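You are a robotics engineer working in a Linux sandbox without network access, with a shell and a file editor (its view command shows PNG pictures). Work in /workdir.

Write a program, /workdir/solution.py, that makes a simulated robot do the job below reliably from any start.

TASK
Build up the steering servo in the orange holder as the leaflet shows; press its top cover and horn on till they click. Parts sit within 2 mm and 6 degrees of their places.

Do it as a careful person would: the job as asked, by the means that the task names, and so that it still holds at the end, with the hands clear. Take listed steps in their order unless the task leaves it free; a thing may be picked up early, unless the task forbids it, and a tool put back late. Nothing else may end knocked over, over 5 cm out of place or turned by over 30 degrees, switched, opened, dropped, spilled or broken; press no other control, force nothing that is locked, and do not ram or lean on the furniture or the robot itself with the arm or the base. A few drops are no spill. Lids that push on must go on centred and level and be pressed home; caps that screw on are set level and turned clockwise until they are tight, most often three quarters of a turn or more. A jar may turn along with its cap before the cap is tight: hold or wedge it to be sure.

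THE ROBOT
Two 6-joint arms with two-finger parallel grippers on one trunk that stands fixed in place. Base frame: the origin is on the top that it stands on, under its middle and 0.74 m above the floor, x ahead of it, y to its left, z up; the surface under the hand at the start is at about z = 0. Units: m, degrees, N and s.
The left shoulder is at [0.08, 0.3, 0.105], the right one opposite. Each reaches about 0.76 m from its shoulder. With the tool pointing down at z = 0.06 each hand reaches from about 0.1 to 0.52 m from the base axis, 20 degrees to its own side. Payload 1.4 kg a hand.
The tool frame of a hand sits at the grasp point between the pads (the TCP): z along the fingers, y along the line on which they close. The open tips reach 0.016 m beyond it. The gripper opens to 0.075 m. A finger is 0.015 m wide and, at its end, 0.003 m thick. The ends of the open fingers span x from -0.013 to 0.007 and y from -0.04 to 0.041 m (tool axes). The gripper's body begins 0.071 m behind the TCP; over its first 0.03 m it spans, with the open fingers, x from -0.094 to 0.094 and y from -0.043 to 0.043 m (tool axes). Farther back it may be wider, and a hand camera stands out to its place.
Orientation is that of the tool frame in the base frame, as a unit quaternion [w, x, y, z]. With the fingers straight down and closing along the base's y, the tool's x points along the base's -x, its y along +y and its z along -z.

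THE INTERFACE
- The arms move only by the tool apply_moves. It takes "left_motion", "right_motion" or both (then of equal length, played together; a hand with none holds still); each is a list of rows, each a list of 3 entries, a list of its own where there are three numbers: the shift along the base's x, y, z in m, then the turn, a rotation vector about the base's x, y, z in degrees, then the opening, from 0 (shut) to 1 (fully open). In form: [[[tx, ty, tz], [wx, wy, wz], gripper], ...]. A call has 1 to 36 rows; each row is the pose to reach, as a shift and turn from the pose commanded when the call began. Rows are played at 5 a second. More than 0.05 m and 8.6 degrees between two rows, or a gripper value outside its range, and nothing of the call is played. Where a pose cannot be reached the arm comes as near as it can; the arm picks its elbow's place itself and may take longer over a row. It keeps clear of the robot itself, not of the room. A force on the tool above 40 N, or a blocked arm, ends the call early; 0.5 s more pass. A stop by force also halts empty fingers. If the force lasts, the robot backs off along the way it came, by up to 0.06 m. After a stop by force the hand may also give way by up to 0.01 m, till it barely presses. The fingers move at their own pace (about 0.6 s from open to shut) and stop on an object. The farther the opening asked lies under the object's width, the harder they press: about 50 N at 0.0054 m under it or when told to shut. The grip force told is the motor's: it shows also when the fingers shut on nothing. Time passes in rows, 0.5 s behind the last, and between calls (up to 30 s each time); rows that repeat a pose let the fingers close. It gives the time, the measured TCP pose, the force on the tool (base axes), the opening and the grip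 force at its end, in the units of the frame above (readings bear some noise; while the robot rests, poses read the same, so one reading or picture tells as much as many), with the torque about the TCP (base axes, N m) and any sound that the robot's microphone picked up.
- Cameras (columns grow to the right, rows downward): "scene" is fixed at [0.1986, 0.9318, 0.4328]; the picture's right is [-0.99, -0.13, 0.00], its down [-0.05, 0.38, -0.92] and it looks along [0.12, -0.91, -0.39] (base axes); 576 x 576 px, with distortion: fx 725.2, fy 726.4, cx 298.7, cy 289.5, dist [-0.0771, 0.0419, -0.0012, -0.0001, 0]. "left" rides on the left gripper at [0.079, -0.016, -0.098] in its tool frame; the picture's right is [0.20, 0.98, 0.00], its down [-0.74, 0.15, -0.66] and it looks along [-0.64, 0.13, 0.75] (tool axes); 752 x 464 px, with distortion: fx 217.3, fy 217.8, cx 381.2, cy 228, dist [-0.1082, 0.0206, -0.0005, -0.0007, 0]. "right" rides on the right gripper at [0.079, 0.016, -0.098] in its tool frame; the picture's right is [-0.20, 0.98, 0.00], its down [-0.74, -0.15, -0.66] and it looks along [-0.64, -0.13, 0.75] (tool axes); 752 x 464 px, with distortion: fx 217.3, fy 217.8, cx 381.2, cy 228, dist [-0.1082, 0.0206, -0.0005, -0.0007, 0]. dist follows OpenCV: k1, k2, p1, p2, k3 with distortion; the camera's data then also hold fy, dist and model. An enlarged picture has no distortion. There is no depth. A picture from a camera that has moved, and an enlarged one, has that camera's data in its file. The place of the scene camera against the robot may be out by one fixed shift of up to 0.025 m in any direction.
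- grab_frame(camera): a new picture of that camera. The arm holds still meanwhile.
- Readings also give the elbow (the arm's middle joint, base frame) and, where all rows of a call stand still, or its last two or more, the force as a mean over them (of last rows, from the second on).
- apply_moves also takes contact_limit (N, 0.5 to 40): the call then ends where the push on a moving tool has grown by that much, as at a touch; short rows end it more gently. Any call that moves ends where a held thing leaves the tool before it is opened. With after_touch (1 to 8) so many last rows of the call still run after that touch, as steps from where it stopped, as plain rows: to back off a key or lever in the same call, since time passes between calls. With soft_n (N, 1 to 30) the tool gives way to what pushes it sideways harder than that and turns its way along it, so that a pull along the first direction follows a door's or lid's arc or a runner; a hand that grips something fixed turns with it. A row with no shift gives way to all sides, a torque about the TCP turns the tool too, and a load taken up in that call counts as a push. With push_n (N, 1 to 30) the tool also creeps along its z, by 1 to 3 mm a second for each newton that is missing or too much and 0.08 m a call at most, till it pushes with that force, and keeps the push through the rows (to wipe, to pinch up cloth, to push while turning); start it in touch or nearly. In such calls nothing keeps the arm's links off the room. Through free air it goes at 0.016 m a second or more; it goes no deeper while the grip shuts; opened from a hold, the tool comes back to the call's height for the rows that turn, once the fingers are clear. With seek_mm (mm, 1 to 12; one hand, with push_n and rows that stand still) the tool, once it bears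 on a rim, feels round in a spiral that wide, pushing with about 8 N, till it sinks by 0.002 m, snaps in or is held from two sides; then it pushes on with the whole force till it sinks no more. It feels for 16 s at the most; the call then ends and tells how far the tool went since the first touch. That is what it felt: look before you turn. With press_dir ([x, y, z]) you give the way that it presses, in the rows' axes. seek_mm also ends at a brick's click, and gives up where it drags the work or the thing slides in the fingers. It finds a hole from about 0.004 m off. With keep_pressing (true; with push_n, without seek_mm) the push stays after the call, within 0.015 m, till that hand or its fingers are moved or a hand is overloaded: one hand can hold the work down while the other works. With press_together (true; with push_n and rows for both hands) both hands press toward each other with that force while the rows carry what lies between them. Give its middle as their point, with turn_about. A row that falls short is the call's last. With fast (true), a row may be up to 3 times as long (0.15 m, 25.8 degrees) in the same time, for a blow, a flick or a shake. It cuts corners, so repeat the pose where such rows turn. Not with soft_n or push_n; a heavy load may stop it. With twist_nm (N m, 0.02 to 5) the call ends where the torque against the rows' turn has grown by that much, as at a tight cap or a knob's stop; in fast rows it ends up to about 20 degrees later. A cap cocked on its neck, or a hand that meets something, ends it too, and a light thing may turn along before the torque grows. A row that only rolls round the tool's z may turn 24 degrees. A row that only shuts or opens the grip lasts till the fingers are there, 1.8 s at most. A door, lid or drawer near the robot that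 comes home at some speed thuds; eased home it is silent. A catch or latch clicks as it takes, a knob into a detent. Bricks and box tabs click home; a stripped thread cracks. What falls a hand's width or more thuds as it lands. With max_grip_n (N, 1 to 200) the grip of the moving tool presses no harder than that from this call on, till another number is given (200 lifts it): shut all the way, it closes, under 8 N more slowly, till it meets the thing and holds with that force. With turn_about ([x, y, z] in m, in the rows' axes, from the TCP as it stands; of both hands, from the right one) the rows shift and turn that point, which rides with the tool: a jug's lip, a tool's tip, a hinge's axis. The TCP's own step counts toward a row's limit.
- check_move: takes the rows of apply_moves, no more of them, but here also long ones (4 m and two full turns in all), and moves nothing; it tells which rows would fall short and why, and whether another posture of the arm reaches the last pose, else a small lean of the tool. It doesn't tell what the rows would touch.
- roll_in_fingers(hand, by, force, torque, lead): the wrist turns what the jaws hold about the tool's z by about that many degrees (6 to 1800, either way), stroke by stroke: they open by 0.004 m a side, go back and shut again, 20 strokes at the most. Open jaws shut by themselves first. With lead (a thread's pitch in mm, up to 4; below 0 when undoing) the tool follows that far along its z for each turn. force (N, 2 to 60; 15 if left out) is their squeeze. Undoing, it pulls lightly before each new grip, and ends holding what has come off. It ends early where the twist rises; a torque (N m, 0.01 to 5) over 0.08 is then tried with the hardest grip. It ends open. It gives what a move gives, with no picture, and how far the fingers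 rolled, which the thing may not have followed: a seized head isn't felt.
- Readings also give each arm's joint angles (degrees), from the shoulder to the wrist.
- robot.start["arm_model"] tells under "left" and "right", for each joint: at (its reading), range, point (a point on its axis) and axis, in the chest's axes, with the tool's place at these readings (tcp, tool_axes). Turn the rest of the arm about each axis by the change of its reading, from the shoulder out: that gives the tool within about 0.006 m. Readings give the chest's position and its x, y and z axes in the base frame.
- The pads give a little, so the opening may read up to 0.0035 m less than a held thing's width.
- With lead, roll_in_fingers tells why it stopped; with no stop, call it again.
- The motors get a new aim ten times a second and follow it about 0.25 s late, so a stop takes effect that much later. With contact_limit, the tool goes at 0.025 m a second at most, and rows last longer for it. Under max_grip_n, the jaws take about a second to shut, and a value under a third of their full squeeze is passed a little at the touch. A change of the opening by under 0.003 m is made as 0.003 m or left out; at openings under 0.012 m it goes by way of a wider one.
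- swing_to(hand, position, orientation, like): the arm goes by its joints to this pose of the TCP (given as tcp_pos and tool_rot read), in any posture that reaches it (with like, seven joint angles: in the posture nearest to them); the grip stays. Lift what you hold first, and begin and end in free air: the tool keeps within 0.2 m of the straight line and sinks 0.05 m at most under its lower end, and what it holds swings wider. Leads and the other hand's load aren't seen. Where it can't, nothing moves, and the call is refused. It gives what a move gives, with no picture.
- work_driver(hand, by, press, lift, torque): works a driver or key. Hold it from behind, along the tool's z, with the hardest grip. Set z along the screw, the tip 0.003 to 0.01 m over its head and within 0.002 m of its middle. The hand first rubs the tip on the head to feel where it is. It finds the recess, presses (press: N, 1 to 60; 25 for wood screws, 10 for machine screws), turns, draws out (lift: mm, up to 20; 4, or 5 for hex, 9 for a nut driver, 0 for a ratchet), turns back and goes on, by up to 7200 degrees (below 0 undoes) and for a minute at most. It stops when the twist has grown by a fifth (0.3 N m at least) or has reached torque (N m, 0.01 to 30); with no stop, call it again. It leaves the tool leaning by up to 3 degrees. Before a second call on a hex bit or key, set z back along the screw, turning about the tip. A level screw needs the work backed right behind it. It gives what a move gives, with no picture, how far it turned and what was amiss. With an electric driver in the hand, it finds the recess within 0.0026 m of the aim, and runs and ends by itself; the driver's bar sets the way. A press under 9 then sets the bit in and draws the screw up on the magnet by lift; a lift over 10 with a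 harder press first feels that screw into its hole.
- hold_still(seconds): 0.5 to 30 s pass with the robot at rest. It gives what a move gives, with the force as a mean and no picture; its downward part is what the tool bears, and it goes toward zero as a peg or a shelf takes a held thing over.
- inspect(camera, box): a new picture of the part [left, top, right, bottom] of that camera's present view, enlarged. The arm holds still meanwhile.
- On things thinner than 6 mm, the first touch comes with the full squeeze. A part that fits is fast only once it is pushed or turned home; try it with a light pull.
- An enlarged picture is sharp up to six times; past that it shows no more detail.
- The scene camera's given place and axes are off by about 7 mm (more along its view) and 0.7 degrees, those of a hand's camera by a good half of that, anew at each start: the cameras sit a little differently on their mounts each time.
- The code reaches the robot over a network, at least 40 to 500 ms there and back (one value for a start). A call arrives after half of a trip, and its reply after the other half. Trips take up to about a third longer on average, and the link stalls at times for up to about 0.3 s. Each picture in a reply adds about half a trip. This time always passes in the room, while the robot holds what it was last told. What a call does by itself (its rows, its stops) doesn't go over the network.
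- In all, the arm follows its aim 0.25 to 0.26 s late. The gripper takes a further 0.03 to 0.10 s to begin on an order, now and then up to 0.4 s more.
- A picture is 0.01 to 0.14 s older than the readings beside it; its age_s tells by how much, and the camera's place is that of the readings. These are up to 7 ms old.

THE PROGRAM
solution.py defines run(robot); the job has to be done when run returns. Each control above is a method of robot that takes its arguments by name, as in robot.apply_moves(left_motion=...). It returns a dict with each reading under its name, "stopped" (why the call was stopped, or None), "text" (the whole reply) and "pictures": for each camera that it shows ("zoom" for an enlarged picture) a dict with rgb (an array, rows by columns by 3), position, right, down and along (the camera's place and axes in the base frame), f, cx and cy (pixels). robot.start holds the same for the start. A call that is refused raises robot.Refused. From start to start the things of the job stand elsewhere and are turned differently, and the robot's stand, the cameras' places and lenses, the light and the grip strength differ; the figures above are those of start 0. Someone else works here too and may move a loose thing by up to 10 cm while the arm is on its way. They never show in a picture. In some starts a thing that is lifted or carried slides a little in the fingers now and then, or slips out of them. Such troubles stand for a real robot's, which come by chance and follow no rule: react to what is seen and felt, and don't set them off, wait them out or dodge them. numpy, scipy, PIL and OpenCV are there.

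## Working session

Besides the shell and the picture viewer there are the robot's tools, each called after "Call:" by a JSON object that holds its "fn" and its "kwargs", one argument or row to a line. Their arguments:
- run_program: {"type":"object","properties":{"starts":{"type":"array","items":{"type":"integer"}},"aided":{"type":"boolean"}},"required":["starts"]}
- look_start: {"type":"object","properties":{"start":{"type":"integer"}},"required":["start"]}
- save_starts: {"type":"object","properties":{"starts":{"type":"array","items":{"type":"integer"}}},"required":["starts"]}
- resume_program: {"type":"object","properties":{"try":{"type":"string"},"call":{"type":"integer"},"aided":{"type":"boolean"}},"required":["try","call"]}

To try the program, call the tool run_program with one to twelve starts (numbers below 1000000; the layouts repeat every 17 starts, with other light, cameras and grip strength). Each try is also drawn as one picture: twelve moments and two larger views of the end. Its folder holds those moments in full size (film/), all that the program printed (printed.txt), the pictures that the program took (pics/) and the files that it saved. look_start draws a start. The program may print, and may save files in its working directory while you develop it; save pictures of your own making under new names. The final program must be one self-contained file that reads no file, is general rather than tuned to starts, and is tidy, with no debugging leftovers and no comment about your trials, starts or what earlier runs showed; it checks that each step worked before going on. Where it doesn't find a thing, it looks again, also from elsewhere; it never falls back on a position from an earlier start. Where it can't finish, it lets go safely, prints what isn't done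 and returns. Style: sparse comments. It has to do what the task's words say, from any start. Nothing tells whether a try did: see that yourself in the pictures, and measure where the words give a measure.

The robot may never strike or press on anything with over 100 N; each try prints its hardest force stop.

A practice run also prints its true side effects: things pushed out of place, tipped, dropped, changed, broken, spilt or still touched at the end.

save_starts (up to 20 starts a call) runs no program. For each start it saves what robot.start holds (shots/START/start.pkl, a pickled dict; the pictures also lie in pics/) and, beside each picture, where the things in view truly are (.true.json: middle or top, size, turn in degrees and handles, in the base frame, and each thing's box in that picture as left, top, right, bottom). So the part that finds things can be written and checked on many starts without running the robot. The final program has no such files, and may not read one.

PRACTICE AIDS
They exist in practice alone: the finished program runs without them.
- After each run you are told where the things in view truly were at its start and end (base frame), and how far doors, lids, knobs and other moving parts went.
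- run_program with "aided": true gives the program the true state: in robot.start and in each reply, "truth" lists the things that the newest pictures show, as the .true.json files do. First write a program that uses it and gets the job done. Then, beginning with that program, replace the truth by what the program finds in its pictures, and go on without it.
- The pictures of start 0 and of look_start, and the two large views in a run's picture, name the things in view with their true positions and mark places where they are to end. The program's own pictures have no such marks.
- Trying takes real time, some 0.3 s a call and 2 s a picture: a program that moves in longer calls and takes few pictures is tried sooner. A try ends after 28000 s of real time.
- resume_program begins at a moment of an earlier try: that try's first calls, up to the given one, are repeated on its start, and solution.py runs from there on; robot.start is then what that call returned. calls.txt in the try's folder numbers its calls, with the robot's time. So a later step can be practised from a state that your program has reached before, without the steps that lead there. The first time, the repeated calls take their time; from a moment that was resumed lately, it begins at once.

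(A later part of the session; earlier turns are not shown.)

```bash
cd /workdir && cat src/f_job.py
```

```text
# ---------------------------------------------------------------- the job

PAD = np.array([2.0, 0.0, 13.0])
PROBES = ((0, 0), (0, 0), (-1, 0), (1, 0), (-2, 0), (2, 0), (0, 0.8), (0, -0.8), (-3, 0), (3, 0))
BACK_LEANS, STEEP_LEANS = (-8, -16, -24), range(-36, 45, 8)
TRIES = 12

Grasp = collections.namedtuple('Grasp', 'rating arm width yaw lean')


def opening(width):
    return min(width + 14, FULL_GAP)


def righting(held):
    """The lean of the hand that makes its load most upright, and the tilt that is left."""
    wanted = np.degrees(np.arctan2(-held[0, 2], -held[2, 2]))
    lean = np.clip(wanted, STEEP_LEANS[0], STEEP_LEANS[-1])
    return lean, abs(wanted - lean)


class Job(Bench):

    def grasp(self, part, pose, yaw, lean):
        """The tool pose that holds a part lying at this pose, with the fingertips off what is under it."""
        T = hand(carry(pose, (0, 0, part.height)), yaw, lean) @ frame(None, -PAD)
        floor = part.bottom(pose) - (6 if part.pegged else 0)
        return raised(T, max(floor - carry(T, finger_points(0))[:, 2].min(), -2 if tilt(pose) > 4 else 0))

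    def access(self, arm, part, pose, width, yaw, lean):
        """The margin of a grasp, less if the camera cannot watch it."""
        T, floor = self.grasp(part, pose, yaw, lean), part.bottom(pose)
        margin = self.comfort(arm, T, opening(width), [part] + (self.fitted if floor > DECK - 3 else []), floor)
        return margin if margin < -5 or self.in_sight(arm, T, carry(pose, part.middle), part) else -5 + 0.1 * margin

    def best_seating(self, arm, part, held):
        """The margin and the pose of the best way to turn a held part on its seat."""
        seat, facing = self.seat(part), heading(inv(held) @ frame(DOWN))
        if part.period >= 45:
            turns = np.arange(0, 360, part.period)
        else:
            turns = [a - facing for a in range(0, 360, 15) if abs(wrap(a, 180)) <= part.leeway]
        options = []
        for a in turns:
            pose = seat @ flat(0, 0, 0, a)
            margin = self.comfort(arm, pose @ inv(held), part.across + 7, [part, self.holder] + self.fitted, lift=part.stroke + 18)
            options.append((margin - 0.02 * abs(wrap(a + facing, 180)) - 0.5 * (abs(wrap(a + facing)) > 90), pose))
        return max(options, key=lambda o: o[0])

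    def rate(self, arm, part, pose, width, yaws, lean):
        """The best of these grasps. Below zero the part cannot go straight to its seat."""
        ahead = azimuth(arm, pose[:3, 3])
        take, yaw = max((self.access(arm, part, pose, width, a, lean) - 0.005 * abs(wrap(a - ahead)), a) for a in yaws)
        held = inv(self.grasp(part, pose, yaw, lean)) @ pose
        if take <= -10:
            rating = take - 400
        elif tilt(pose) > 4:
            rating = 4 * min(take, 3) - 100 - 0.5 * righting(held)[1] - 0.05 * abs(lean - righting(held)[0]) - 0.02 * abs(lean)
        else:
            put = self.best_seating(arm, part, held)[0] if width == part.across else -20
            rating = take - 200 if take <= 0 else take - 100 if put <= 1 else 20 + min(take, put) + 0.1 * (take + put)
            rating -= 0.2 * abs(lean) + 3 * (lean < 0) + 3 * (width == LENGTH)
        failures = sum(g.arm is arm and abs(wrap(g.yaw - yaw)) < 20 and abs(g.lean - lean) < 10 for g in part.tried)
        return Grasp(rating - (arm is not self.arms[0]) - 6 * failures, arm, width, yaw, lean)

    def plan(self, part, pose):
        grasps = []
        for arm, width, lean in itertools.product(self.arms, part.widths(pose), STEEP_LEANS if tilt(pose) > 4 else LEANS + BACK_LEANS):
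            square = part.yaw(pose, width)
            for yaws in [azimuth(arm, pose[:3, 3]) + np.arange(-105, 106, 15)] if square is None else [[square], [square + 180]]:
                grasps.append(self.rate(arm, part, pose, width, yaws, lean))
        return max(grasps, key=lambda g: g.rating)

    def approach(self, part):
        """Brings an open hand over a part, and follows if that has been moved."""
        for _ in range(5):
            rating, arm, part.width, yaw, lean = grasp = self.plan(part, part.pose)
            if rating < -390:
                part.lose(part.pose)
                raise Trouble(f'the {part.name} is out of reach')
            self.prepare(arm)
            arm.grip, before, base = opening(part.width), part.pose, self.block if part.pegged else part
            self.travel(arm, column(arm, self.grasp(part, part.pose, yaw, lean))[-1])
            if part.tumbled:
                self.orient(arm, part.pose[:3, 3])
            if not self.locate(arm, base):
                base.lose(base.pose)
                raise Trouble(f'the {base.name} is not where it was')
            moved = twist(inv(before) @ part.pose)
            if norm(moved[:3]) < 8 and (norm(moved[3:]) < 5 or not part.boxy):
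                break
        part.tried.append(grasp)
        return arm, yaw, lean

    def touch_down(self, arm, way):
        """Goes down till the hand bears lightly, by this way at the most."""
        firm, lowest = max(arm.lag, 1.5) + 3, arm.pose[2, 3] - way
        while arm.lag < firm and arm.pose[2, 3] > lowest:
            arm.step((0, 0, -2), pace=2)

    def surround(self, arm, part, yaw, lean):
        """Gets the fingers round a part, looking at it after each step. Close to what it lies on, they go the last bit by feel."""
        goal = self.grasp(part, part.pose, yaw, lean)
        by_feel = 4 * (not part.pegged and carry(goal, finger_points(0))[:, 2].min() < part.bottom(part.pose) + 2)
        arm.line(raised(goal, 34 if part.tumbled else 22), pace=20)
        for attempt in range(9):
            turns = part.turns if part.period < 45 and not attempt else (0,)
            if not self.sight(arm, part, turns=turns, doubt=NEAR) and not self.sight(arm, part, None, 9, part.turns, NEAR):
                if not (part.tumbled and attempt) and self.in_sight(arm, arm.pose, carry(part.pose, part.middle), part):
                    part.lose(part.pose)
                    raise Trouble(f'the {part.name} is not where it was')
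            if part.yaw(part.pose, part.width) is not None:
                yaw += wrap(part.yaw(part.pose, part.width) - yaw, 180)
            goal = raised(self.grasp(part, part.pose, yaw, lean), by_feel)
            miss = twist(inv(goal) @ arm.pose)
            if (np.abs(miss[:3] - [0, 0, 0.3]) < np.array([1.5, 0.8, 1.0]) + (0.25 if part.tumbled else 0.1) * attempt).all():
                return self.touch_down(arm, 1.5 * by_feel)
            if arm.lag > 12:
                break
            d, turn = arm.toward(goal)
            arm.step(d + [0, 0, 0 if attempt else arm.lag], turn)
        part.lose(part.pose)
        raise Trouble(f'cannot get the fingers round the {part.name}')

    def take(self, part):
        arm, yaw, lean = self.approach(part)
        self.surround(arm, part, yaw, lean)
        arm.set_gap(0, 2 if part.give and not part.pegged else part.force)
        if abs(arm.gap + 1 + part.give / 2 - part.width) > (3 if part.tumbled else 1.6) + part.give / 2:
            arm.set_gap(opening(part.width))
            part.lose(part.pose)
            raise Trouble(f'the fingers missed the {part.name}')
        stood = inv(arm.pose) @ part.pose
        off_middle = carry(stood, (0, 0, part.height))[1]
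        part.held, part.pegged, arm.load, arm.clicked = shifted(stood, (0, -off_middle, 0)), False, part, False
        arm.step((0, 0, 14), pace=4)
        return arm

    def check_load(self, arm):
        """Sees how the part sits in the fingers."""
        part, arm.load = arm.load, None
        shot = arm.zoom(carry(part.held, part.points), 6)
        arm.load, model = part, part.gripped(arm.gap)
        fit = match(shot, [inv(arm.mount) @ part.held], model, 3, slant=3)
        if fit.quality < 0.7:
            grip = frame(None, PAD)
            tipped = [inv(arm.mount) @ grip @ frame(rot(v)) @ inv(grip) @ part.held
                      for v in grid((0, -10, 10) if part.width < 30 else [0], range(-24, 25, 8), [0])]
            other = match(shot, tipped, model, 8, part.turns if part.period <= 45 else (0,), 4)
            fit = other if other.quality > fit.quality + 0.08 else fit
        if fit.quality > 0.5:
            part.held = arm.mount @ fit.T
        return fit

    def gauge(self, arm, seat):
        """How far the load is from its seat."""
        if not self.sight(arm, self.holder, doubt=FIXED) and not self.locate(arm, self.holder, FIXED):
            raise Trouble('cannot make out the holder')
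        return (arm.pose @ arm.load.held)[:3, 3] - seat[:3, 3]

    def bring(self, arm, seat):
        """Takes the load to just above its guide."""
        part = arm.load
        self.ferry(arm, raised(seat, part.stroke + 20) @ inv(part.held))
        if not self.locate(arm, self.holder, FIXED):
            raise Trouble('cannot make out the holder')
        if part.period < 45:
            seat = flat(*seat[:3, 3], heading(arm.pose @ part.held))
        return seat

    def line_up(self, arm, seat):
        """Centres the load 3 mm over its guide."""
        part = arm.load
        hover = raised(seat, part.stroke + 3)
        for attempt in range(12):
            miss = self.gauge(arm, hover)
            if attempt and norm(miss[:2]) < 0.4 + 0.07 * attempt and -2 < miss[2] < 3:
                return
            d, turn = arm.toward(hover @ inv(part.held))
            arm.swoop(d * (1 if norm(miss) > 3 else 0.8 if attempt < 3 else 0.5), turn)
        raise Trouble(f'cannot line up the {part.name}')

    def lower(self, arm, seat):
        """Lowers the load till it, or the fingertips, bear lightly; False if it is stopped short."""
        part, free = arm.load, arm.lag
        arm.step((0, 0, -10), pace=2)
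        for _ in range(20):
            miss, push = self.gauge(arm, seat), arm.lag - free
            if miss[2] < 1.2 or part.clicks and arm.clicked:
                return True
            if push > 4.5:
                self.check_load(arm)
                tips = max(-carry(inv(part.held), finger_points(0))[:, 2].min(), 0)
                return (arm.pose @ part.held)[2, 3] - seat[2, 3] < max(tips + 3.5, 0 if part.clicks else 0.4 * part.stroke)
            sink = min(7, miss[2] + 4) - max(push, 0) + 1.5 * (push > 2.5)
            arm.step(np.r_[-miss[:2] * (1 if norm(miss[:2]) > 1 else 0.5), -sink], pace=2)
        return False

    def insert(self, arm, seat):
        """Threads the load on. The camera is least sure along its view, so a new try starts a little along that."""
        part = arm.load
        for probe in PROBES:
            self.check_load(arm)
            target = shifted(seat, rot([0, 0, heading(arm.pose @ frame(DOWN))]) @ np.r_[probe, 0])
            self.line_up(arm, target)
            if self.lower(arm, target):
                return True
            arm.step((0, 0, seat[2, 3] + part.stroke + 6 - (arm.pose @ part.held)[2, 3] + arm.lag), pace=5)
        return False

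    def press(self, arm):
        """Pushes the load down in small steps, keeping the hand from tipping, till it clicks."""
        touch, upright = arm.moved(), arm.pose
        for most in (22, 30):
            while not arm.clicked and arm.force[2] < most and arm.lag < 1.8 * most:
                arm.step((0, 0, -3), arm.toward(upright)[1] * 0.7, pace=1.5)
            arm.line(touch, pace=4)
            if arm.clicked:
                return True
        return False

    def release(self, arm):
        arm.load = None
        if arm.lag > 2:
            arm.step((0, 0, arm.lag - 1.5), pace=5)
        arm.set_gap(arm.gap + 8)
        arm.step((0, 0, 25), pace=8)

    def check_seat(self, arm, part, seat):
        """Sees that a part that was let go sits on its seat."""
        for _ in range(3):
            if not self.sight(arm, self.holder, doubt=FIXED):
                self.locate(arm, self.holder, FIXED)
            if self.seated(arm, part, seat):
                return
            arm.grip = FULL_GAP
            arm.step((0, 0, 12))
        part.lose(seat)
        raise Trouble(f'the {part.name} is not down on its seat')

    def free_spots(self, arm):
        """Poses on the bare mat at which the load can be set down as upright as may be, those between the arms first."""
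        part, lean = arm.load, righting(arm.load.held)[0]
        things = [thing for thing in self.things if thing is not part]
        spots = [p for p in grid(range(160, 461, 30), range(-300, 301, 30), [0]) if min(t.distance(p[None]) for t in things) > 60]
        for p in sorted(spots, key=lambda p: norm(p - [260, 0, 0])):
            poses = [hand((0, 0, 0), yaw, lean) @ part.held for yaw in range(0, 360, 30)]
            poses = [shifted(T, p - [*carry(T, part.middle)[:2], part.bottom(T)]) for T in poses]
            clear = max(-carry(poses[0] @ inv(part.held), finger_points(0))[:, 2].min(), 0)
            margins = [self.comfort(arm, raised(T, clear) @ inv(part.held), part.width + 7, [part]) for T in poses]
            for i in np.argsort(margins)[::-1][:12 if part.boxy and not part.tumbled else 1]:
                if margins[i] > (-1 if part.tumbled else 4):
                    yield poses[i]

    def set_down(self, arm, spots):
        """Puts the load down at the first of these spots that is seen to be bare."""
        part, covered = arm.load, []
        for pose in itertools.islice((T for T in spots if all(norm(T[:2, 3] - p) > 35 for p in covered)), 8):
            goal = pose @ inv(part.held)
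            self.travel(arm, column(arm, goal)[-1])
            if View(arm).cover(pose[None, :3, 3] * [1, 1, 0], np.r_[ring(20, 0), ring(45, 0)])[0] < 0.1:
                self.orient(arm, pose[:3, 3])
                arm.line(raised(goal, 18), pace=15)
                self.touch_down(arm, 40)
                if part.tumbled:
                    part.lose(pose)
                else:
                    part.pose = level(pose, 0)
                self.release(arm)
                return
            covered.append(pose[:2, 3])
        raise Trouble(f'there is no room for the {part.name}')

    def mount(self, part):
        """Fits a part; False if it was only set down for a better grasp."""
        arm = next((arm for arm in self.arms if arm.load is part), None)
        if not arm:
            self.search([self.block] * part.pegged + [part])
            if part in self.fitted:
                return True
            arm = self.take(part)
        if part.tumbled:
            self.set_down(arm, self.free_spots(arm))
            return False
        margin, seat = self.best_seating(arm, part, part.held)
        if margin > -1 and part.width == part.across:
            seat = self.bring(arm, seat)
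            if self.insert(arm, seat) and (not part.clicks or self.press(arm)):
                part.pose = seat
                if part.clicks:
                    self.fitted.append(part)
                self.release(arm)
                if not part.clicks:
                    self.check_seat(arm, part, seat)
                return True
            print(f'the {part.name} does not go home')
        self.set_down(arm, (pose for least, most in ((25, 40), (5, 200)) for pose in itertools.islice(self.free_spots(arm), most)
                            if self.plan(part, level(pose, 0))[0] > least))
        return False

    def back_off(self):
        for arm in self.arms:
            if arm.dropped:
                arm.load.lose(arm.pose @ arm.load.held)
                arm.load = None
            if not arm.load and not arm.grip:
                arm.set_gap(arm.gap + 8)
            self.rise(arm)

    def insist(self, step, *arguments):
        for attempt in range(TRIES):
            try:
                if attempt:
                    self.back_off()
                if step(*arguments) is not False:
                    return True
            except (Trouble, ValueError, cv2.error) as trouble:
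                print(trouble)
        return False

    def build(self):
        if self.insist(self.survey):
            for part in self.parts:
                if not self.insist(self.mount, part):
                    break

    def unload(self):
        self.back_off()
        for arm in self.arms:
            if arm.load:
                self.set_down(arm, self.free_spots(arm))

    def leave(self):
        self.insist(self.unload)
        for arm in self.arms:
            self.insist(self.park, arm)


def run(robot):
    job = Job(robot)
    job.build()
    job.leave()
    missing = [part.name for part in job.parts if part not in job.fitted]
    print('Not done: ' + ', '.join(missing) if missing else 'The servo is built.')
```

```bash
cd /workdir && cat build.py x/trace.py x/drop.py x/slips.py x/safe.py rec.py ev.py
```

```text
import sys,glob
parts=sorted(glob.glob('/workdir/src/*.py'))
src=''.join(open(p).read() for p in parts)
open('/workdir/lib.py','w').write(src)
if len(sys.argv)>1:
    for a in sys.argv[1:]:
        if a!='final': src+='\n\n'+(open(a).read() if a.endswith('.py') else a)+'\n'
    open('/workdir/solution.py','w').write(src.rstrip('\n')+'\n')
import pickle,time,copy,os,sys
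from PIL import Image
np.set_printoptions(precision=2,suppress=True,linewidth=170)
_print=print
LOGF=open('log.txt','w')
def log(*a): _print(*a,file=LOGF,flush=True)
def print(*a): log('##',*a);_print(str(' '.join(map(str,a)))[:110])
def xyz(T): return f'({T[0,3]:.1f},{T[1,3]:.1f},{T[2,3]:.1f} yaw {heading(T):.1f} tilt {tilt(T):.1f})'
NPIC=[0];LAST=[None]
_match=match
DEPTH=[0]
def match(shot,T,model,*a,**k):
    DEPTH[0]+=1;f=_match(shot,T,model,*a,**k);DEPTH[0]-=1
    if DEPTH[0]: return f
    if LAST[0] is None or LAST[0].shot is not shot: NPIC[0]+=1
    elif LAST[0].count*LAST[0].quality>f.count*f.quality: return f
    LAST[0]=f
    ok,jpg=cv2.imencode('.jpg',shot.rgb,[cv2.IMWRITE_JPEG_QUALITY,97]);d=dict(shot.__dict__);d.pop('ch');d['rgb']=None
    pickle.dump(dict(shot=d,png=jpg,T=T,a=a,k=k,fit=f.T,model=[p.__dict__ for p in model]),open('f%03d.pkl'%NPIC[0],'wb'))
    return f
def shares(f): return f'f{NPIC[0]:03d} q={f.quality:.2f} n={f.count} ['+' '.join(f'{k}:{v:.2f}' for k,v in sorted(f.share.items()))+']'
def hook(cls,name,after,before=None):
    old=getattr(cls,name,None)
    if old is None: return
    def new(self,*a,**k):
        if before: before(self,*a,**k)
        try: r=old(self,*a,**k)
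        except Trouble as e:
            log('  !',name,e,shares(LAST[0]) if LAST[0] else '');raise
        after(self,r,*a,**k);return r
    setattr(cls,name,new)
def nothing(*a,**k): pass
hook(Bench,'measure',lambda s,r,arm,t,*a,**k:log(f'  {arm.side[0]} {t.name} {"ok" if r else "NO"}',xyz(arm.camera@LAST[0].T),shares(LAST[0])))
hook(Job,'plan',lambda s,r,part,pose,*a,**k:log('== plan',part.name,xyz(pose),round(r[0],1),r[1].side,np.array(r[2:],float),'call',s.arms[0].robot.n))
hook(Job,'gauge',lambda s,r,arm,seat:log('    at',rot([0,0,-heading(arm.pose@frame(DOWN))])@r,'tilt %.1f'%tilt(arm.pose@arm.load.held),'lag %.1f'%arm.lag,'f %.1f'%arm.force[2]))
hook(Job,'lower',lambda s,r,arm,*a:log('    lowered',r),lambda s,arm,*a:log('    lower, call',arm.robot.n))
hook(Bench,'comb',lambda s,r,arm,part,*a:log('    comb',r,xyz(part.pose) if r else ''),lambda s,arm,part,*a:log('    combing',part.last,'call',arm.robot.n))
hook(Job,'check_load',lambda s,r,arm,*a,**k:log('    load',arm.load.held[:3,3],'change',twist(inv(arm.was)@arm.load.held),shares(r),'gap %.1f'%arm.gap),lambda s,arm,*a,**k:setattr(arm,'was',arm.load.held))
hook(Job,'check_seat',lambda s,r,arm,part,*a:log('    set',part.name))
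hook(Job,'take',lambda s,r,part,*a:log('    took',part.held[:3,3],'gap %.1f'%r.gap,'call',r.robot.n))
hook(Job,'press',lambda s,r,arm:log('    pressed',r,arm.force,'lag %.1f'%arm.lag))
hook(Job,'set_down',lambda s,r,arm,*a:log('    set down'))
hook(Bench,'survey',lambda s,r:log('== survey',*[f'{t.name} {xyz(t.pose)}' for t in things(s) if t.pose is not None and not getattr(t,'pegged',None)]))
hook(Bench,'track',lambda s,r,arm,part,*a:log(f'  {arm.side[0]} track {"ok" if r else "NO"}',xyz(part.pose),shares(LAST[0])))
hook(Bench,'examine',lambda s,r,part,p:log('    examined',p,'->',r.place,'q %.2f m %.0f'%(r.quality,r.merit),xyz(r.pose) if r.pose is not None else ''))
def pack(s):
    d=dict(s.__dict__);d.pop('ch');d['rgb']=cv2.imencode('.jpg',s.rgb,[cv2.IMWRITE_JPEG_QUALITY,97])[1];return d
_recognise=recognise
def recognise(part,looks,p,reach):
    f=_recognise(part,looks,p,reach)
    if reach>10 and len(looks)>1: NPIC[0]+=1;pickle.dump(dict(part=part.name,p=p,looks=[(pack(s),c) for s,c in looks]),open('r%03d.pkl'%NPIC[0],'wb'));log('      r%03d'%NPIC[0])
    if len(looks)==1 and f.quality>.5: log('      peek',p,'->',f.place,'q %.2f m %.0f tilt %.0f'%(f.quality,f.merit,tilt(f.pose)))
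    return f
hook(Arm,'calibrate',lambda s,r:log('  calibrate',s.side,s.calibrated))
def called(s,r,control,**k):
    extra=[l for l in r['text'].split('\n') if not l.startswith(('time','left_','right_','chest','left joints','right joints','stops so far')) and 'f, cx and cy' not in l]
    if control=='apply_moves' and extra or r.get('heard'): log('    >> call',s.robot.n,extra,r.get(s.side+'_tcp_pos'),r.get(s.side+'_opening'))
hook(Arm,'call',called)
class Counting:
    """Counts calls and keeps the job's state after each, for resumed tries."""
    def __init__(s,r): s.r=r;s.n=0;s.start=r.start;s.Refused=r.Refused;s.job=None;s.f=open('states.pkl','wb')
    def __getattr__(s,k):
        def call(**kw):
            if s.job is not None: pickle.dump((s.n,state(s.job)),s.f);s.f.flush()
            s.n+=1;return getattr(s.r,k)(**kw)
        return call
def things(j): return [j.holder,j.block,j.leaflet]+j.parts
def state(j):
    return dict(arms=[{k:v for k,v in a.__dict__.items() if k not in('robot','wide','load','reply')} for a in j.arms],
      loads=[a.load.name if a.load else None for a in j.arms],fitted=[p.name for p in j.fitted],
      things={t.name:{k:v for k,v in t.__dict__.items() if k in('pose','held','pegged','last','width')} for t in things(j)})
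def restore(j,path,n):
    f=open(path,'rb')
    while True:
        k,st=pickle.load(f)
        if k==n: break
    by={t.name:t for t in things(j)}
    for a,d,l in zip(j.arms,st['arms'],st['loads']): a.__dict__.update(d);a.load=by.get(l)
    for k,d in st['things'].items(): by[k].__dict__.update(d)
    j.fitted=[by[k] for k in st['fitted']]
_init=Bench.__init__
def init(self,robot):
    robot=Counting(robot);_init(self,robot);robot.job=self
Bench.__init__=init
class Dropping:
    """Opens the fingers for two rows once the countdown of rows with a load is over."""
    def __init__(s,r): s.r=r;s.start=r.start;s.Refused=r.Refused;s.count=None;s.truth=None;s.width=30
    def __getattr__(s,k):
        def call(**kw):
            cut=False
            if k=='apply_moves' and s.count is not None:
                key=next(k for k in kw if k.endswith('_motion'));rows=[list(r) for r in kw[key]]
                if s.count<len(rows):
                    i=s.count;rows=rows[:i+2]+[list(rows[min(i+1,len(rows)-1)]) for _ in range(6)]
                    for r in rows[i:i+3]: r[2]=min((s.width+12)/75,1)
                    kw[key]=rows;s.count=None;cut=True
                else: s.count-=len(rows)
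            out=getattr(s.r,k)(**kw)
            if cut: out['stopped']='the held thing left the tool'
            if out.get('truth'): s.truth=out['truth']
            return out
        return call
# Emulated slips: a few parts are let go once during the carry.
_take=Job.take
RNG=[None];DROPS={}
def take(self,part):
    arm=_take(self,part)
    d=self.arms[0].robot.r
    if part.name in DROPS and DROPS[part.name]:
        DROPS[part.name]-=1;d.width=part.width;d.count=int(RNG[0].integers(2,14));log('== will drop',part.name,d.count)
    return arm
Job.take=take
_comb=Bench.comb
NAMES={'case':'servo case','top cover':'servo top cover','horn':'servo horn'}
def comb(self,arm,part,count):
    r=_comb(self,arm,part,count);tr=self.arms[0].robot.r.truth
    if tr:
        tr=tr['things'] if isinstance(tr,dict) else tr
        nm=NAMES.get(part.name,part.name if part.name in('output gear','ball bearing','dust seal') else 'servo gear')
        log('    TRUTH',[(t['centre'],t['tilt']) for t in tr if t['name']==nm])
    return r
Bench.comb=comb
_run0=run
def run(robot):
    rng=RNG[0]=np.random.default_rng(int(abs(robot.start['left_tcp_pos'][0]*1e4+robot.start['pictures']['left']['f']*1e3)))
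    names=[p.name for p in make_parts()]
    for k in rng.choice(range(0,9),4,replace=False): DROPS[names[k]]=1
    _run0(Dropping(robot))
_run=run
def run(robot):
    import traceback
    try: _run(robot)
    except Exception as e: log(traceback.format_exc());_print('CRASH',repr(e)[:100])
import sys,re,glob
for d in sorted(glob.glob(f'runs/{sys.argv[1]}_start*'),key=lambda s:int(s.split('start')[1])):
    out=[];last=None
    for l in open(d+'/log.txt'):
        l=l.strip()
        if l.startswith('## '):
            t=l[3:].replace(' slipped out of the fingers',' SLIP').replace('the ','');out.append(('\n   ' if 'SLIP' in t else '')+'['+t+']')
        elif l.startswith('examined'): out.append('q'+re.search(r'q ([\d.]+) m (\d+)',l).group(1)+'/'+re.search(r'm (\d+)',l).group(1)+'/t'+(re.search(r'tilt (\d+)',l) or [0,'?'])[1])
        elif l.startswith('comb '): out.append('OK' if 'True' in l else 'no')
        elif l.startswith('set down'): out.append('down')
        elif l.startswith('TRUTH') and len(sys.argv)>2: out.append('T'+','.join(re.findall(r'\], (\d+)\)',l)))
        elif l.startswith('Traceback'): out.append('CRASH')
    print(d.split('/')[-1],*out)
import sys,re,glob
import numpy as np
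run=sys.argv[1]
for d in sorted(glob.glob(f'runs/{run}_start*'),key=lambda s:int(s.split('start')[1])):
    print('=====',d.split('/')[-1]);part='';last=''
    for l in open(d+'/log.txt'):
        l=l.rstrip()
        if l.startswith('== plan'): part=l[8:].split(' (')[0]
        show=l.startswith('##') or '>> call' in l and 'snap' not in l
        m=re.search(r'change \[([^\]]*)\].* q=([\d.]+)',l)
        if m:
            v=np.array(m.group(1).split(),float)
            show=np.abs(v[:3]).max()>1.5 or np.abs(v[3:5]).max()>5 or float(m.group(2))<.7
        if show and l!=last: print(f'{part[:6]:6}',re.sub(r' +',' ',l)[:170]);last=l
```

```bash
cd /workdir && python3 build.py x/trace.py x/drop.py x/slips.py x/safe.py && python3 -c "import ast;ast.parse(open('solution.py').read())" && df -h /workdir | tail -1 && du -sh runs
```

```text
/dev/vda        252G   13G   69G  16% /
11G	runs
```

Call:
{"fn": "run_program", "kwargs": {
  "starts": [35,36,38,39,40,41,42,43],
  "aided": true
}}

```text
start 35: the program ran to its end; ended at 816 s after 511 calls; force stops 0; side effects: none; picture: runs/034_start35/film.png
truly, at the start (base frame, m): servo case middle [0.358, 0.303, 0.03], turned 70.0 degrees; servo gear middle [0.451, 0.209, 0.024], turned -109.0 degrees; servo gear middle [0.485, 0.307, 0.025], turned -109.0 degrees; servo gear middle [0.534, 0.29, 0.025], turned -109.0 degrees; output gear middle [0.468, 0.258, 0.034], turned -109.0 degrees; ball bearing middle [0.517, 0.241, 0.023], turned -109.0 degrees; dust seal middle [0.5, 0.192, 0.022], turned -109.0 degrees; servo top cover middle [0.178, 0.117, 0.015], turned -44.0 degrees; servo horn middle [0.464, 0.093, 0.006], turned -31.0 degrees; peg block middle [0.492, 0.25, 0.013], turned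 -109.0 degrees; notebook middle [0.191, -0.438, 0.007], turned -143.0 degrees; leaflet middle [0.496, -0.098, 0.133], turned -132.0 degrees
truly, at the end (base frame, m): servo case middle [0.318, 0.099, 0.036], turned -135.0 degrees; dust seal middle [0.307, 0.087, 0.075], turned -34.0 degrees; servo top cover middle [0.318, 0.099, 0.059], turned -135.0 degrees; servo horn middle [0.307, 0.087, 0.082], turned 135.0 degrees; notebook middle [0.191, -0.438, 0.007], turned -143.0 degrees; peg block middle [0.493, 0.25, 0.013], turned -109.0 degrees; leaflet middle [0.496, -0.098, 0.133], turned -132.0 degrees
the case slipped out of the fingers
the brass gear slipped out of the fingers
the ball bearing slipped out of the fingers
the dust seal slipped out of the fingers
The servo is built.

start 36: the program ran to its end; ended at 4068 s after 2706 calls; force stops 0; side effects: none; picture: runs/034_start36/film.png
truly, at the start (base frame, m): servo case middle [0.416, -0.355, 0.03], turned -92.0 degrees; servo gear middle [0.13, -0.004, 0.024], turned -125.0 degrees; servo gear middle [0.19, 0.081, 0.025], turned -125.0 degrees; servo gear middle [0.233, 0.051, 0.025], turned -125.0 degrees; output gear middle [0.16, 0.039, 0.034], turned -125.0 degrees; ball bearing middle [0.202, 0.008, 0.023], turned -125.0 degrees; dust seal middle [0.172, -0.034, 0.022], turned -125.0 degrees; servo top cover middle [0.26, -0.313, 0.015], turned 149.0 degrees; servo horn middle [0.331, -0.232, 0.006], turned -75.0 degrees; parts bin middle [0.605, 0.315, 0.063], turned -86.0 degrees; leaflet middle [0.579, -0.127, 0.133], turned -81.0 degrees; peg block middle [0.181, 0.024, 0.013], turned -125.0 degrees; thumb nut middle [0.32, 0.665, 0.006], turned -90.0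 degrees; notebook middle [0.595, -0.625, 0.007], turned -98.0 degrees; thumb nut middle [0.27, 0.665, 0.006], turned -90.0 degrees; white body shell middle [0.605, 0.671, 0.043], turned 90.0 degrees
truly, at the end (base frame, m): servo case middle [0.305, -0.155, 0.036], turned -90.0 degrees; servo gear middle [0.305, -0.154, 0.048], turned 109.0 degrees; servo gear middle [0.306, -0.17, 0.053], turned 137.0 degrees; output gear middle [0.16, 0.039, 0.034], turned -125.0 degrees; ball bearing middle [0.203, 0.009, 0.023], turned -125.0 degrees; dust seal middle [0.172, -0.034, 0.022], turned -125.0 degrees; servo top cover middle [0.26, -0.313, 0.015], turned 149.0 degrees; servo horn middle [0.332, -0.232, 0.006], turned -75.0 degrees; peg block middle [0.181, 0.024, 0.013], turned -125.0 degrees; thumb nut middle [0.27, 0.665, 0.006], turned -90.0 degrees; finned controller middle [0.205, 0.695, 0.011], turned -90.0 degrees; leaflet middle [0.579, -0.127, 0.133], turned -81.0 degrees; motor heat sink middle [0.12, 0.695, 0.025], turned -90.0 degrees; parts bin middle [0.605, 0.315, 0.063], turned -86.0 degrees
the brass gear slipped out of the fingers
the brass gear does not go home
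the brass gear does not go home
the right arm cannot get there
the brass gear is not where it was
the black gear is not where it was
cannot find the black gear
cannot find the black gear
cannot find the black gear
cannot find the black gear
the black gear is not where it was
the black gear slipped out of the fingers
cannot find the black gear
cannot find the black gear
cannot find the black gear
cannot find the black gear
cannot find the black gear
Not done: black gear, output gear, ball bearing, top cover, dust seal, horn

start 38: the program ran to its end; ended at 764 s after 503 calls; force stops 0; side effects: none; picture: runs/034_start38/film.png
truly, at the start (base frame, m): servo case middle [0.207, 0.192, 0.03], turned 15.0 degrees; servo gear middle [0.458, 0.299, 0.024], turned -144.0 degrees; servo gear middle [0.542, 0.36, 0.025], turned -144.0 degrees; servo gear middle [0.573, 0.318, 0.025], turned -144.0 degrees; output gear middle [0.5, 0.33, 0.034], turned -144.0 degrees; ball bearing middle [0.531, 0.288, 0.023], turned -144.0 degrees; dust seal middle [0.489, 0.257, 0.022], turned -144.0 degrees; servo top cover middle [0.172, -0.079, 0.015], turned 51.0 degrees; servo horn middle [0.298, 0.036, 0.006], turned 21.0 degrees; peg block middle [0.515, 0.309, 0.013], turned -144.0 degrees; notebook middle [0.226, -0.403, 0.007], turned -143.0 degrees; leaflet middle [0.543, 0.045, 0.133], turned -126.0 degrees
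truly, at the end (base frame, m): servo case middle [0.354, 0.134, 0.036], turned -135.0 degrees; servo gear middle [0.354, 0.134, 0.058], turned 3.0 degrees; output gear middle [0.342, 0.122, 0.071], turned 152.0 degrees; ball bearing middle [0.342, 0.122, 0.067], turned -97.0 degrees; dust seal middle [0.342, 0.122, 0.075], turned 28.0 degrees; servo top cover middle [0.354, 0.134, 0.059], turned -135.0 degrees; servo horn middle [0.342, 0.122, 0.082], turned -89.0 degrees; notebook middle [0.226, -0.403, 0.007], turned -143.0 degrees; peg block middle [0.515, 0.309, 0.013], turned -144.0 degrees; leaflet middle [0.543, 0.045, 0.133], turned -126.0 degrees
the case slipped out of the fingers
the brass gear slipped out of the fingers
the black gear slipped out of the fingers
the black gear slipped out of the fingers
the top cover slipped out of the fingers
The servo is built.

start 39: the program ran to its end; ended at 813 s after 674 calls; force stops 0; side effects: none; picture: runs/034_start39/film.png
truly, at the start (base frame, m): servo case middle [0.271, 0.162, 0.03], turned -113.0 degrees; servo gear middle [0.487, 0.25, 0.024], turned -132.0 degrees; servo gear middle [0.557, 0.327, 0.025], turned -132.0 degrees; servo gear middle [0.595, 0.292, 0.025], turned -132.0 degrees; output gear middle [0.522, 0.289, 0.034], turned -132.0 degrees; ball bearing middle [0.56, 0.254, 0.023], turned -132.0 degrees; dust seal middle [0.525, 0.215, 0.022], turned -132.0 degrees; servo top cover middle [0.171, -0.094, 0.015], turned 84.0 degrees; servo horn middle [0.275, 0.046, 0.006], turned 101.0 degrees; notebook middle [0.262, -0.368, 0.007], turned -143.0 degrees; peg block middle [0.541, 0.271, 0.013], turned -132.0 degrees; leaflet middle [0.465, -0.055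, 0.133], turned -132.0 degrees
truly, at the end (base frame, m): servo case middle [0.389, 0.17, 0.036], turned -135.0 degrees; servo gear middle [0.457, 0.216, 0.006], turned -174.0 degrees; servo gear middle [0.557, 0.327, 0.025], turned -132.0 degrees; servo gear middle [0.596, 0.292, 0.025], turned -132.0 degrees; output gear middle [0.523, 0.289, 0.034], turned -132.0 degrees; ball bearing middle [0.561, 0.254, 0.023], turned -132.0 degrees; dust seal middle [0.526, 0.215, 0.022], turned -132.0 degrees; servo top cover middle [0.171, -0.094, 0.015], turned 84.0 degrees; servo horn middle [0.275, 0.046, 0.006], turned 101.0 degrees; notebook middle [0.262, -0.368, 0.007], turned -143.0 degrees; peg block middle [0.542, 0.271, 0.013], turned -132.0 degrees; leaflet middle [0.464, -0.054, 0.133], turned -132.0 degrees
the case slipped out of the fingers
the white gear slipped out of the fingers
cannot get the fingers round the white gear
cannot get the fingers round the white gear
cannot get the fingers round the white gear
cannot get the fingers round the white gear
cannot get the fingers round the white gear
cannot get the fingers round the white gear
cannot get the fingers round the white gear
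cannot get the fingers round the white gear
cannot get the fingers round the white gear
cannot get the fingers round the white gear
cannot get the fingers round the white gear
Not done: white gear, brass gear, black gear, output gear, ball bearing, top cover, dust seal, horn

start 40: the program ran to its end; ended at 726 s after 580 calls; force stops 0; side effects: none; picture: runs/034_start40/film.png
truly, at the start (base frame, m): servo case middle [0.129, -0.008, 0.03], turned -47.0 degrees; servo gear middle [0.523, 0.288, 0.024], turned -99.0 degrees; servo gear middle [0.539, 0.391, 0.025], turned -99.0 degrees; servo gear middle [0.591, 0.383, 0.025], turned -99.0 degrees; output gear middle [0.531, 0.34, 0.034], turned -99.0 degrees; ball bearing middle [0.583, 0.332, 0.023], turned -99.0 degrees; dust seal middle [0.575, 0.28, 0.022], turned -99.0 degrees; servo top cover middle [0.418, 0.073, 0.015], turned 28.0 degrees; servo horn middle [0.273, -0.001, 0.006], turned 103.0 degrees; notebook middle [0.262, -0.368, 0.007], turned -143.0 degrees; leaflet middle [0.501, -0.047, 0.133], turned -134.0 degrees
truly, at the end (base frame, m): servo case middle [0.389, 0.17, 0.036], turned -135.0 degrees; servo gear middle [0.39, 0.17, 0.048], turned -144.0 degrees; servo gear middle [0.378, 0.158, 0.053], turned 175.0 degrees; servo gear middle [0.39, 0.171, 0.058], turned -61.0 degrees; output gear middle [0.378, 0.158, 0.071], turned 23.0 degrees; ball bearing middle [0.378, 0.158, 0.067], turned -56.0 degrees; dust seal middle [0.378, 0.158, 0.075], turned -57.0 degrees; servo top cover middle [0.389, 0.17, 0.059], turned -135.0 degrees; servo horn middle [0.378, 0.158, 0.082], turned -1.0 degrees; notebook middle [0.262, -0.368, 0.007], turned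 -143.0 degrees; peg block middle [0.557, 0.336, 0.013], turned -99.0 degrees; leaflet middle [0.501, -0.047, 0.133], turned -134.0 degrees
the brass gear slipped out of the fingers
the black gear slipped out of the fingers
the output gear slipped out of the fingers
the top cover slipped out of the fingers
The servo is built.

start 41: the program ran to its end; ended at 688 s after 516 calls; force stops 0; side effects: none; picture: runs/034_start41/film.png
truly, at the start (base frame, m): servo case middle [0.125, 0.073, 0.03], turned -23.0 degrees; servo gear middle [0.417, 0.356, 0.024], turned -155.0 degrees; servo gear middle [0.511, 0.4, 0.025], turned -155.0 degrees; servo gear middle [0.534, 0.353, 0.025], turned -155.0 degrees; output gear middle [0.464, 0.378, 0.034], turned -155.0 degrees; ball bearing middle [0.486, 0.331, 0.023], turned -155.0 degrees; dust seal middle [0.439, 0.309, 0.022], turned -155.0 degrees; servo top cover middle [0.285, 0.264, 0.015], turned 10.0 degrees; servo horn middle [0.283, 0.143, 0.006], turned -164.0 degrees; peg block middle [0.475, 0.355, 0.013], turned -155.0 degrees; notebook middle [0.226, -0.403, 0.007], turned -143.0 degrees; leaflet middle [0.5, 0.014, 0.133], turned -117.0 degrees
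truly, at the end (base frame, m): servo case middle [0.354, 0.134, 0.036], turned -135.0 degrees; servo gear middle [0.355, 0.135, 0.048], turned -94.0 degrees; servo gear middle [0.343, 0.123, 0.053], turned 63.0 degrees; servo gear middle [0.355, 0.135, 0.058], turned 81.0 degrees; output gear middle [0.343, 0.123, 0.071], turned -13.0 degrees; ball bearing middle [0.343, 0.123, 0.067], turned -18.0 degrees; dust seal middle [0.343, 0.123, 0.075], turned 70.0 degrees; servo top cover middle [0.354, 0.134, 0.059], turned -135.0 degrees; servo horn middle [0.343, 0.123, 0.082], turned -90.0 degrees; notebook middle [0.226, -0.403, 0.007], turned -143.0 degrees; peg block middle [0.475, 0.355, 0.013], turned -155.0 degrees; leaflet middle [0.5, 0.014, 0.133], turned -117.0 degrees
the case slipped out of the fingers
the white gear slipped out of the fingers
the ball bearing slipped out of the fingers
the top cover slipped out of the fingers
The servo is built.

start 42: the program ran to its end; ended at 2018 s after 1146 calls; force stops 0; side effects: none; picture: runs/034_start42/film.png
truly, at the start (base frame, m): servo case middle [0.208, -0.164, 0.03], turned -57.0 degrees; servo gear middle [0.29, 0.295, 0.024], turned -116.0 degrees; servo gear middle [0.335, 0.389, 0.025], turned -116.0 degrees; servo gear middle [0.382, 0.366, 0.025], turned -116.0 degrees; output gear middle [0.312, 0.342, 0.034], turned -116.0 degrees; ball bearing middle [0.359, 0.319, 0.023], turned -116.0 degrees; dust seal middle [0.336, 0.272, 0.022], turned -116.0 degrees; servo top cover middle [0.199, 0.052, 0.015], turned -50.0 degrees; servo horn middle [0.122, -0.047, 0.006], turned -65.0 degrees; peg block middle [0.336, 0.33, 0.013], turned -116.0 degrees; leaflet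 middle [0.548, 0.182, 0.133], turned -95.0 degrees; notebook middle [0.595, -0.325, 0.007], turned -98.0 degrees; parts bin middle [0.605, 0.615, 0.063], turned -86.0 degrees
truly, at the end (base frame, m): servo case middle [0.305, 0.145, 0.036], turned -90.0 degrees; output gear middle [0.306, 0.129, 0.071], turned 71.0 degrees; dust seal middle [0.306, 0.129, 0.075], turned 37.0 degrees; servo top cover middle [0.305, 0.145, 0.059], turned -90.0 degrees; servo horn middle [0.306, 0.129, 0.082], turned -91.0 degrees; peg block middle [0.336, 0.33, 0.013], turned -116.0 degrees; leaflet middle [0.562, 0.18, 0.133], turned -93.0 degrees; notebook middle [0.595, -0.325, 0.007], turned -98.0 degrees
the case slipped out of the fingers
the black gear slipped out of the fingers
the output gear slipped out of the fingers
cannot get the fingers round the output gear
the dust seal slipped out of the fingers
The servo is built.

start 43: the program ran to its end; ended at 866 s after 526 calls; force stops 0; side effects: none; picture: runs/034_start43/film.png
truly, at the start (base frame, m): servo case middle [0.201, 0.176, 0.03], turned -179.0 degrees; servo gear middle [0.502, 0.33, 0.024], turned -154.0 degrees; servo gear middle [0.596, 0.375, 0.025], turned -154.0 degrees; servo gear middle [0.618, 0.328, 0.025], turned -154.0 degrees; output gear middle [0.549, 0.352, 0.034], turned -154.0 degrees; ball bearing middle [0.571, 0.305, 0.023], turned -154.0 degrees; dust seal middle [0.525, 0.283, 0.022], turned -154.0 degrees; servo top cover middle [0.254, -0.1, 0.015], turned 72.0 degrees; servo horn middle [0.35, 0.073, 0.006], turned 66.0 degrees; notebook middle [0.262, -0.368, 0.007], turned -143.0 degrees; leaflet middle [0.635, 0.088, 0.133], turned -132.0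 degrees
truly, at the end (base frame, m): servo case middle [0.389, 0.17, 0.036], turned -135.0 degrees; output gear middle [0.377, 0.158, 0.071], turned 80.0 degrees; dust seal middle [0.377, 0.158, 0.075], turned -168.0 degrees; servo top cover middle [0.389, 0.17, 0.059], turned -135.0 degrees; servo horn middle [0.377, 0.158, 0.082], turned 135.0 degrees; notebook middle [0.262, -0.368, 0.007], turned -143.0 degrees; peg block middle [0.56, 0.329, 0.013], turned -154.0 degrees
the case slipped out of the fingers
the ball bearing slipped out of the fingers
the dust seal slipped out of the fingers
the horn slipped out of the fingers
The servo is built.
```

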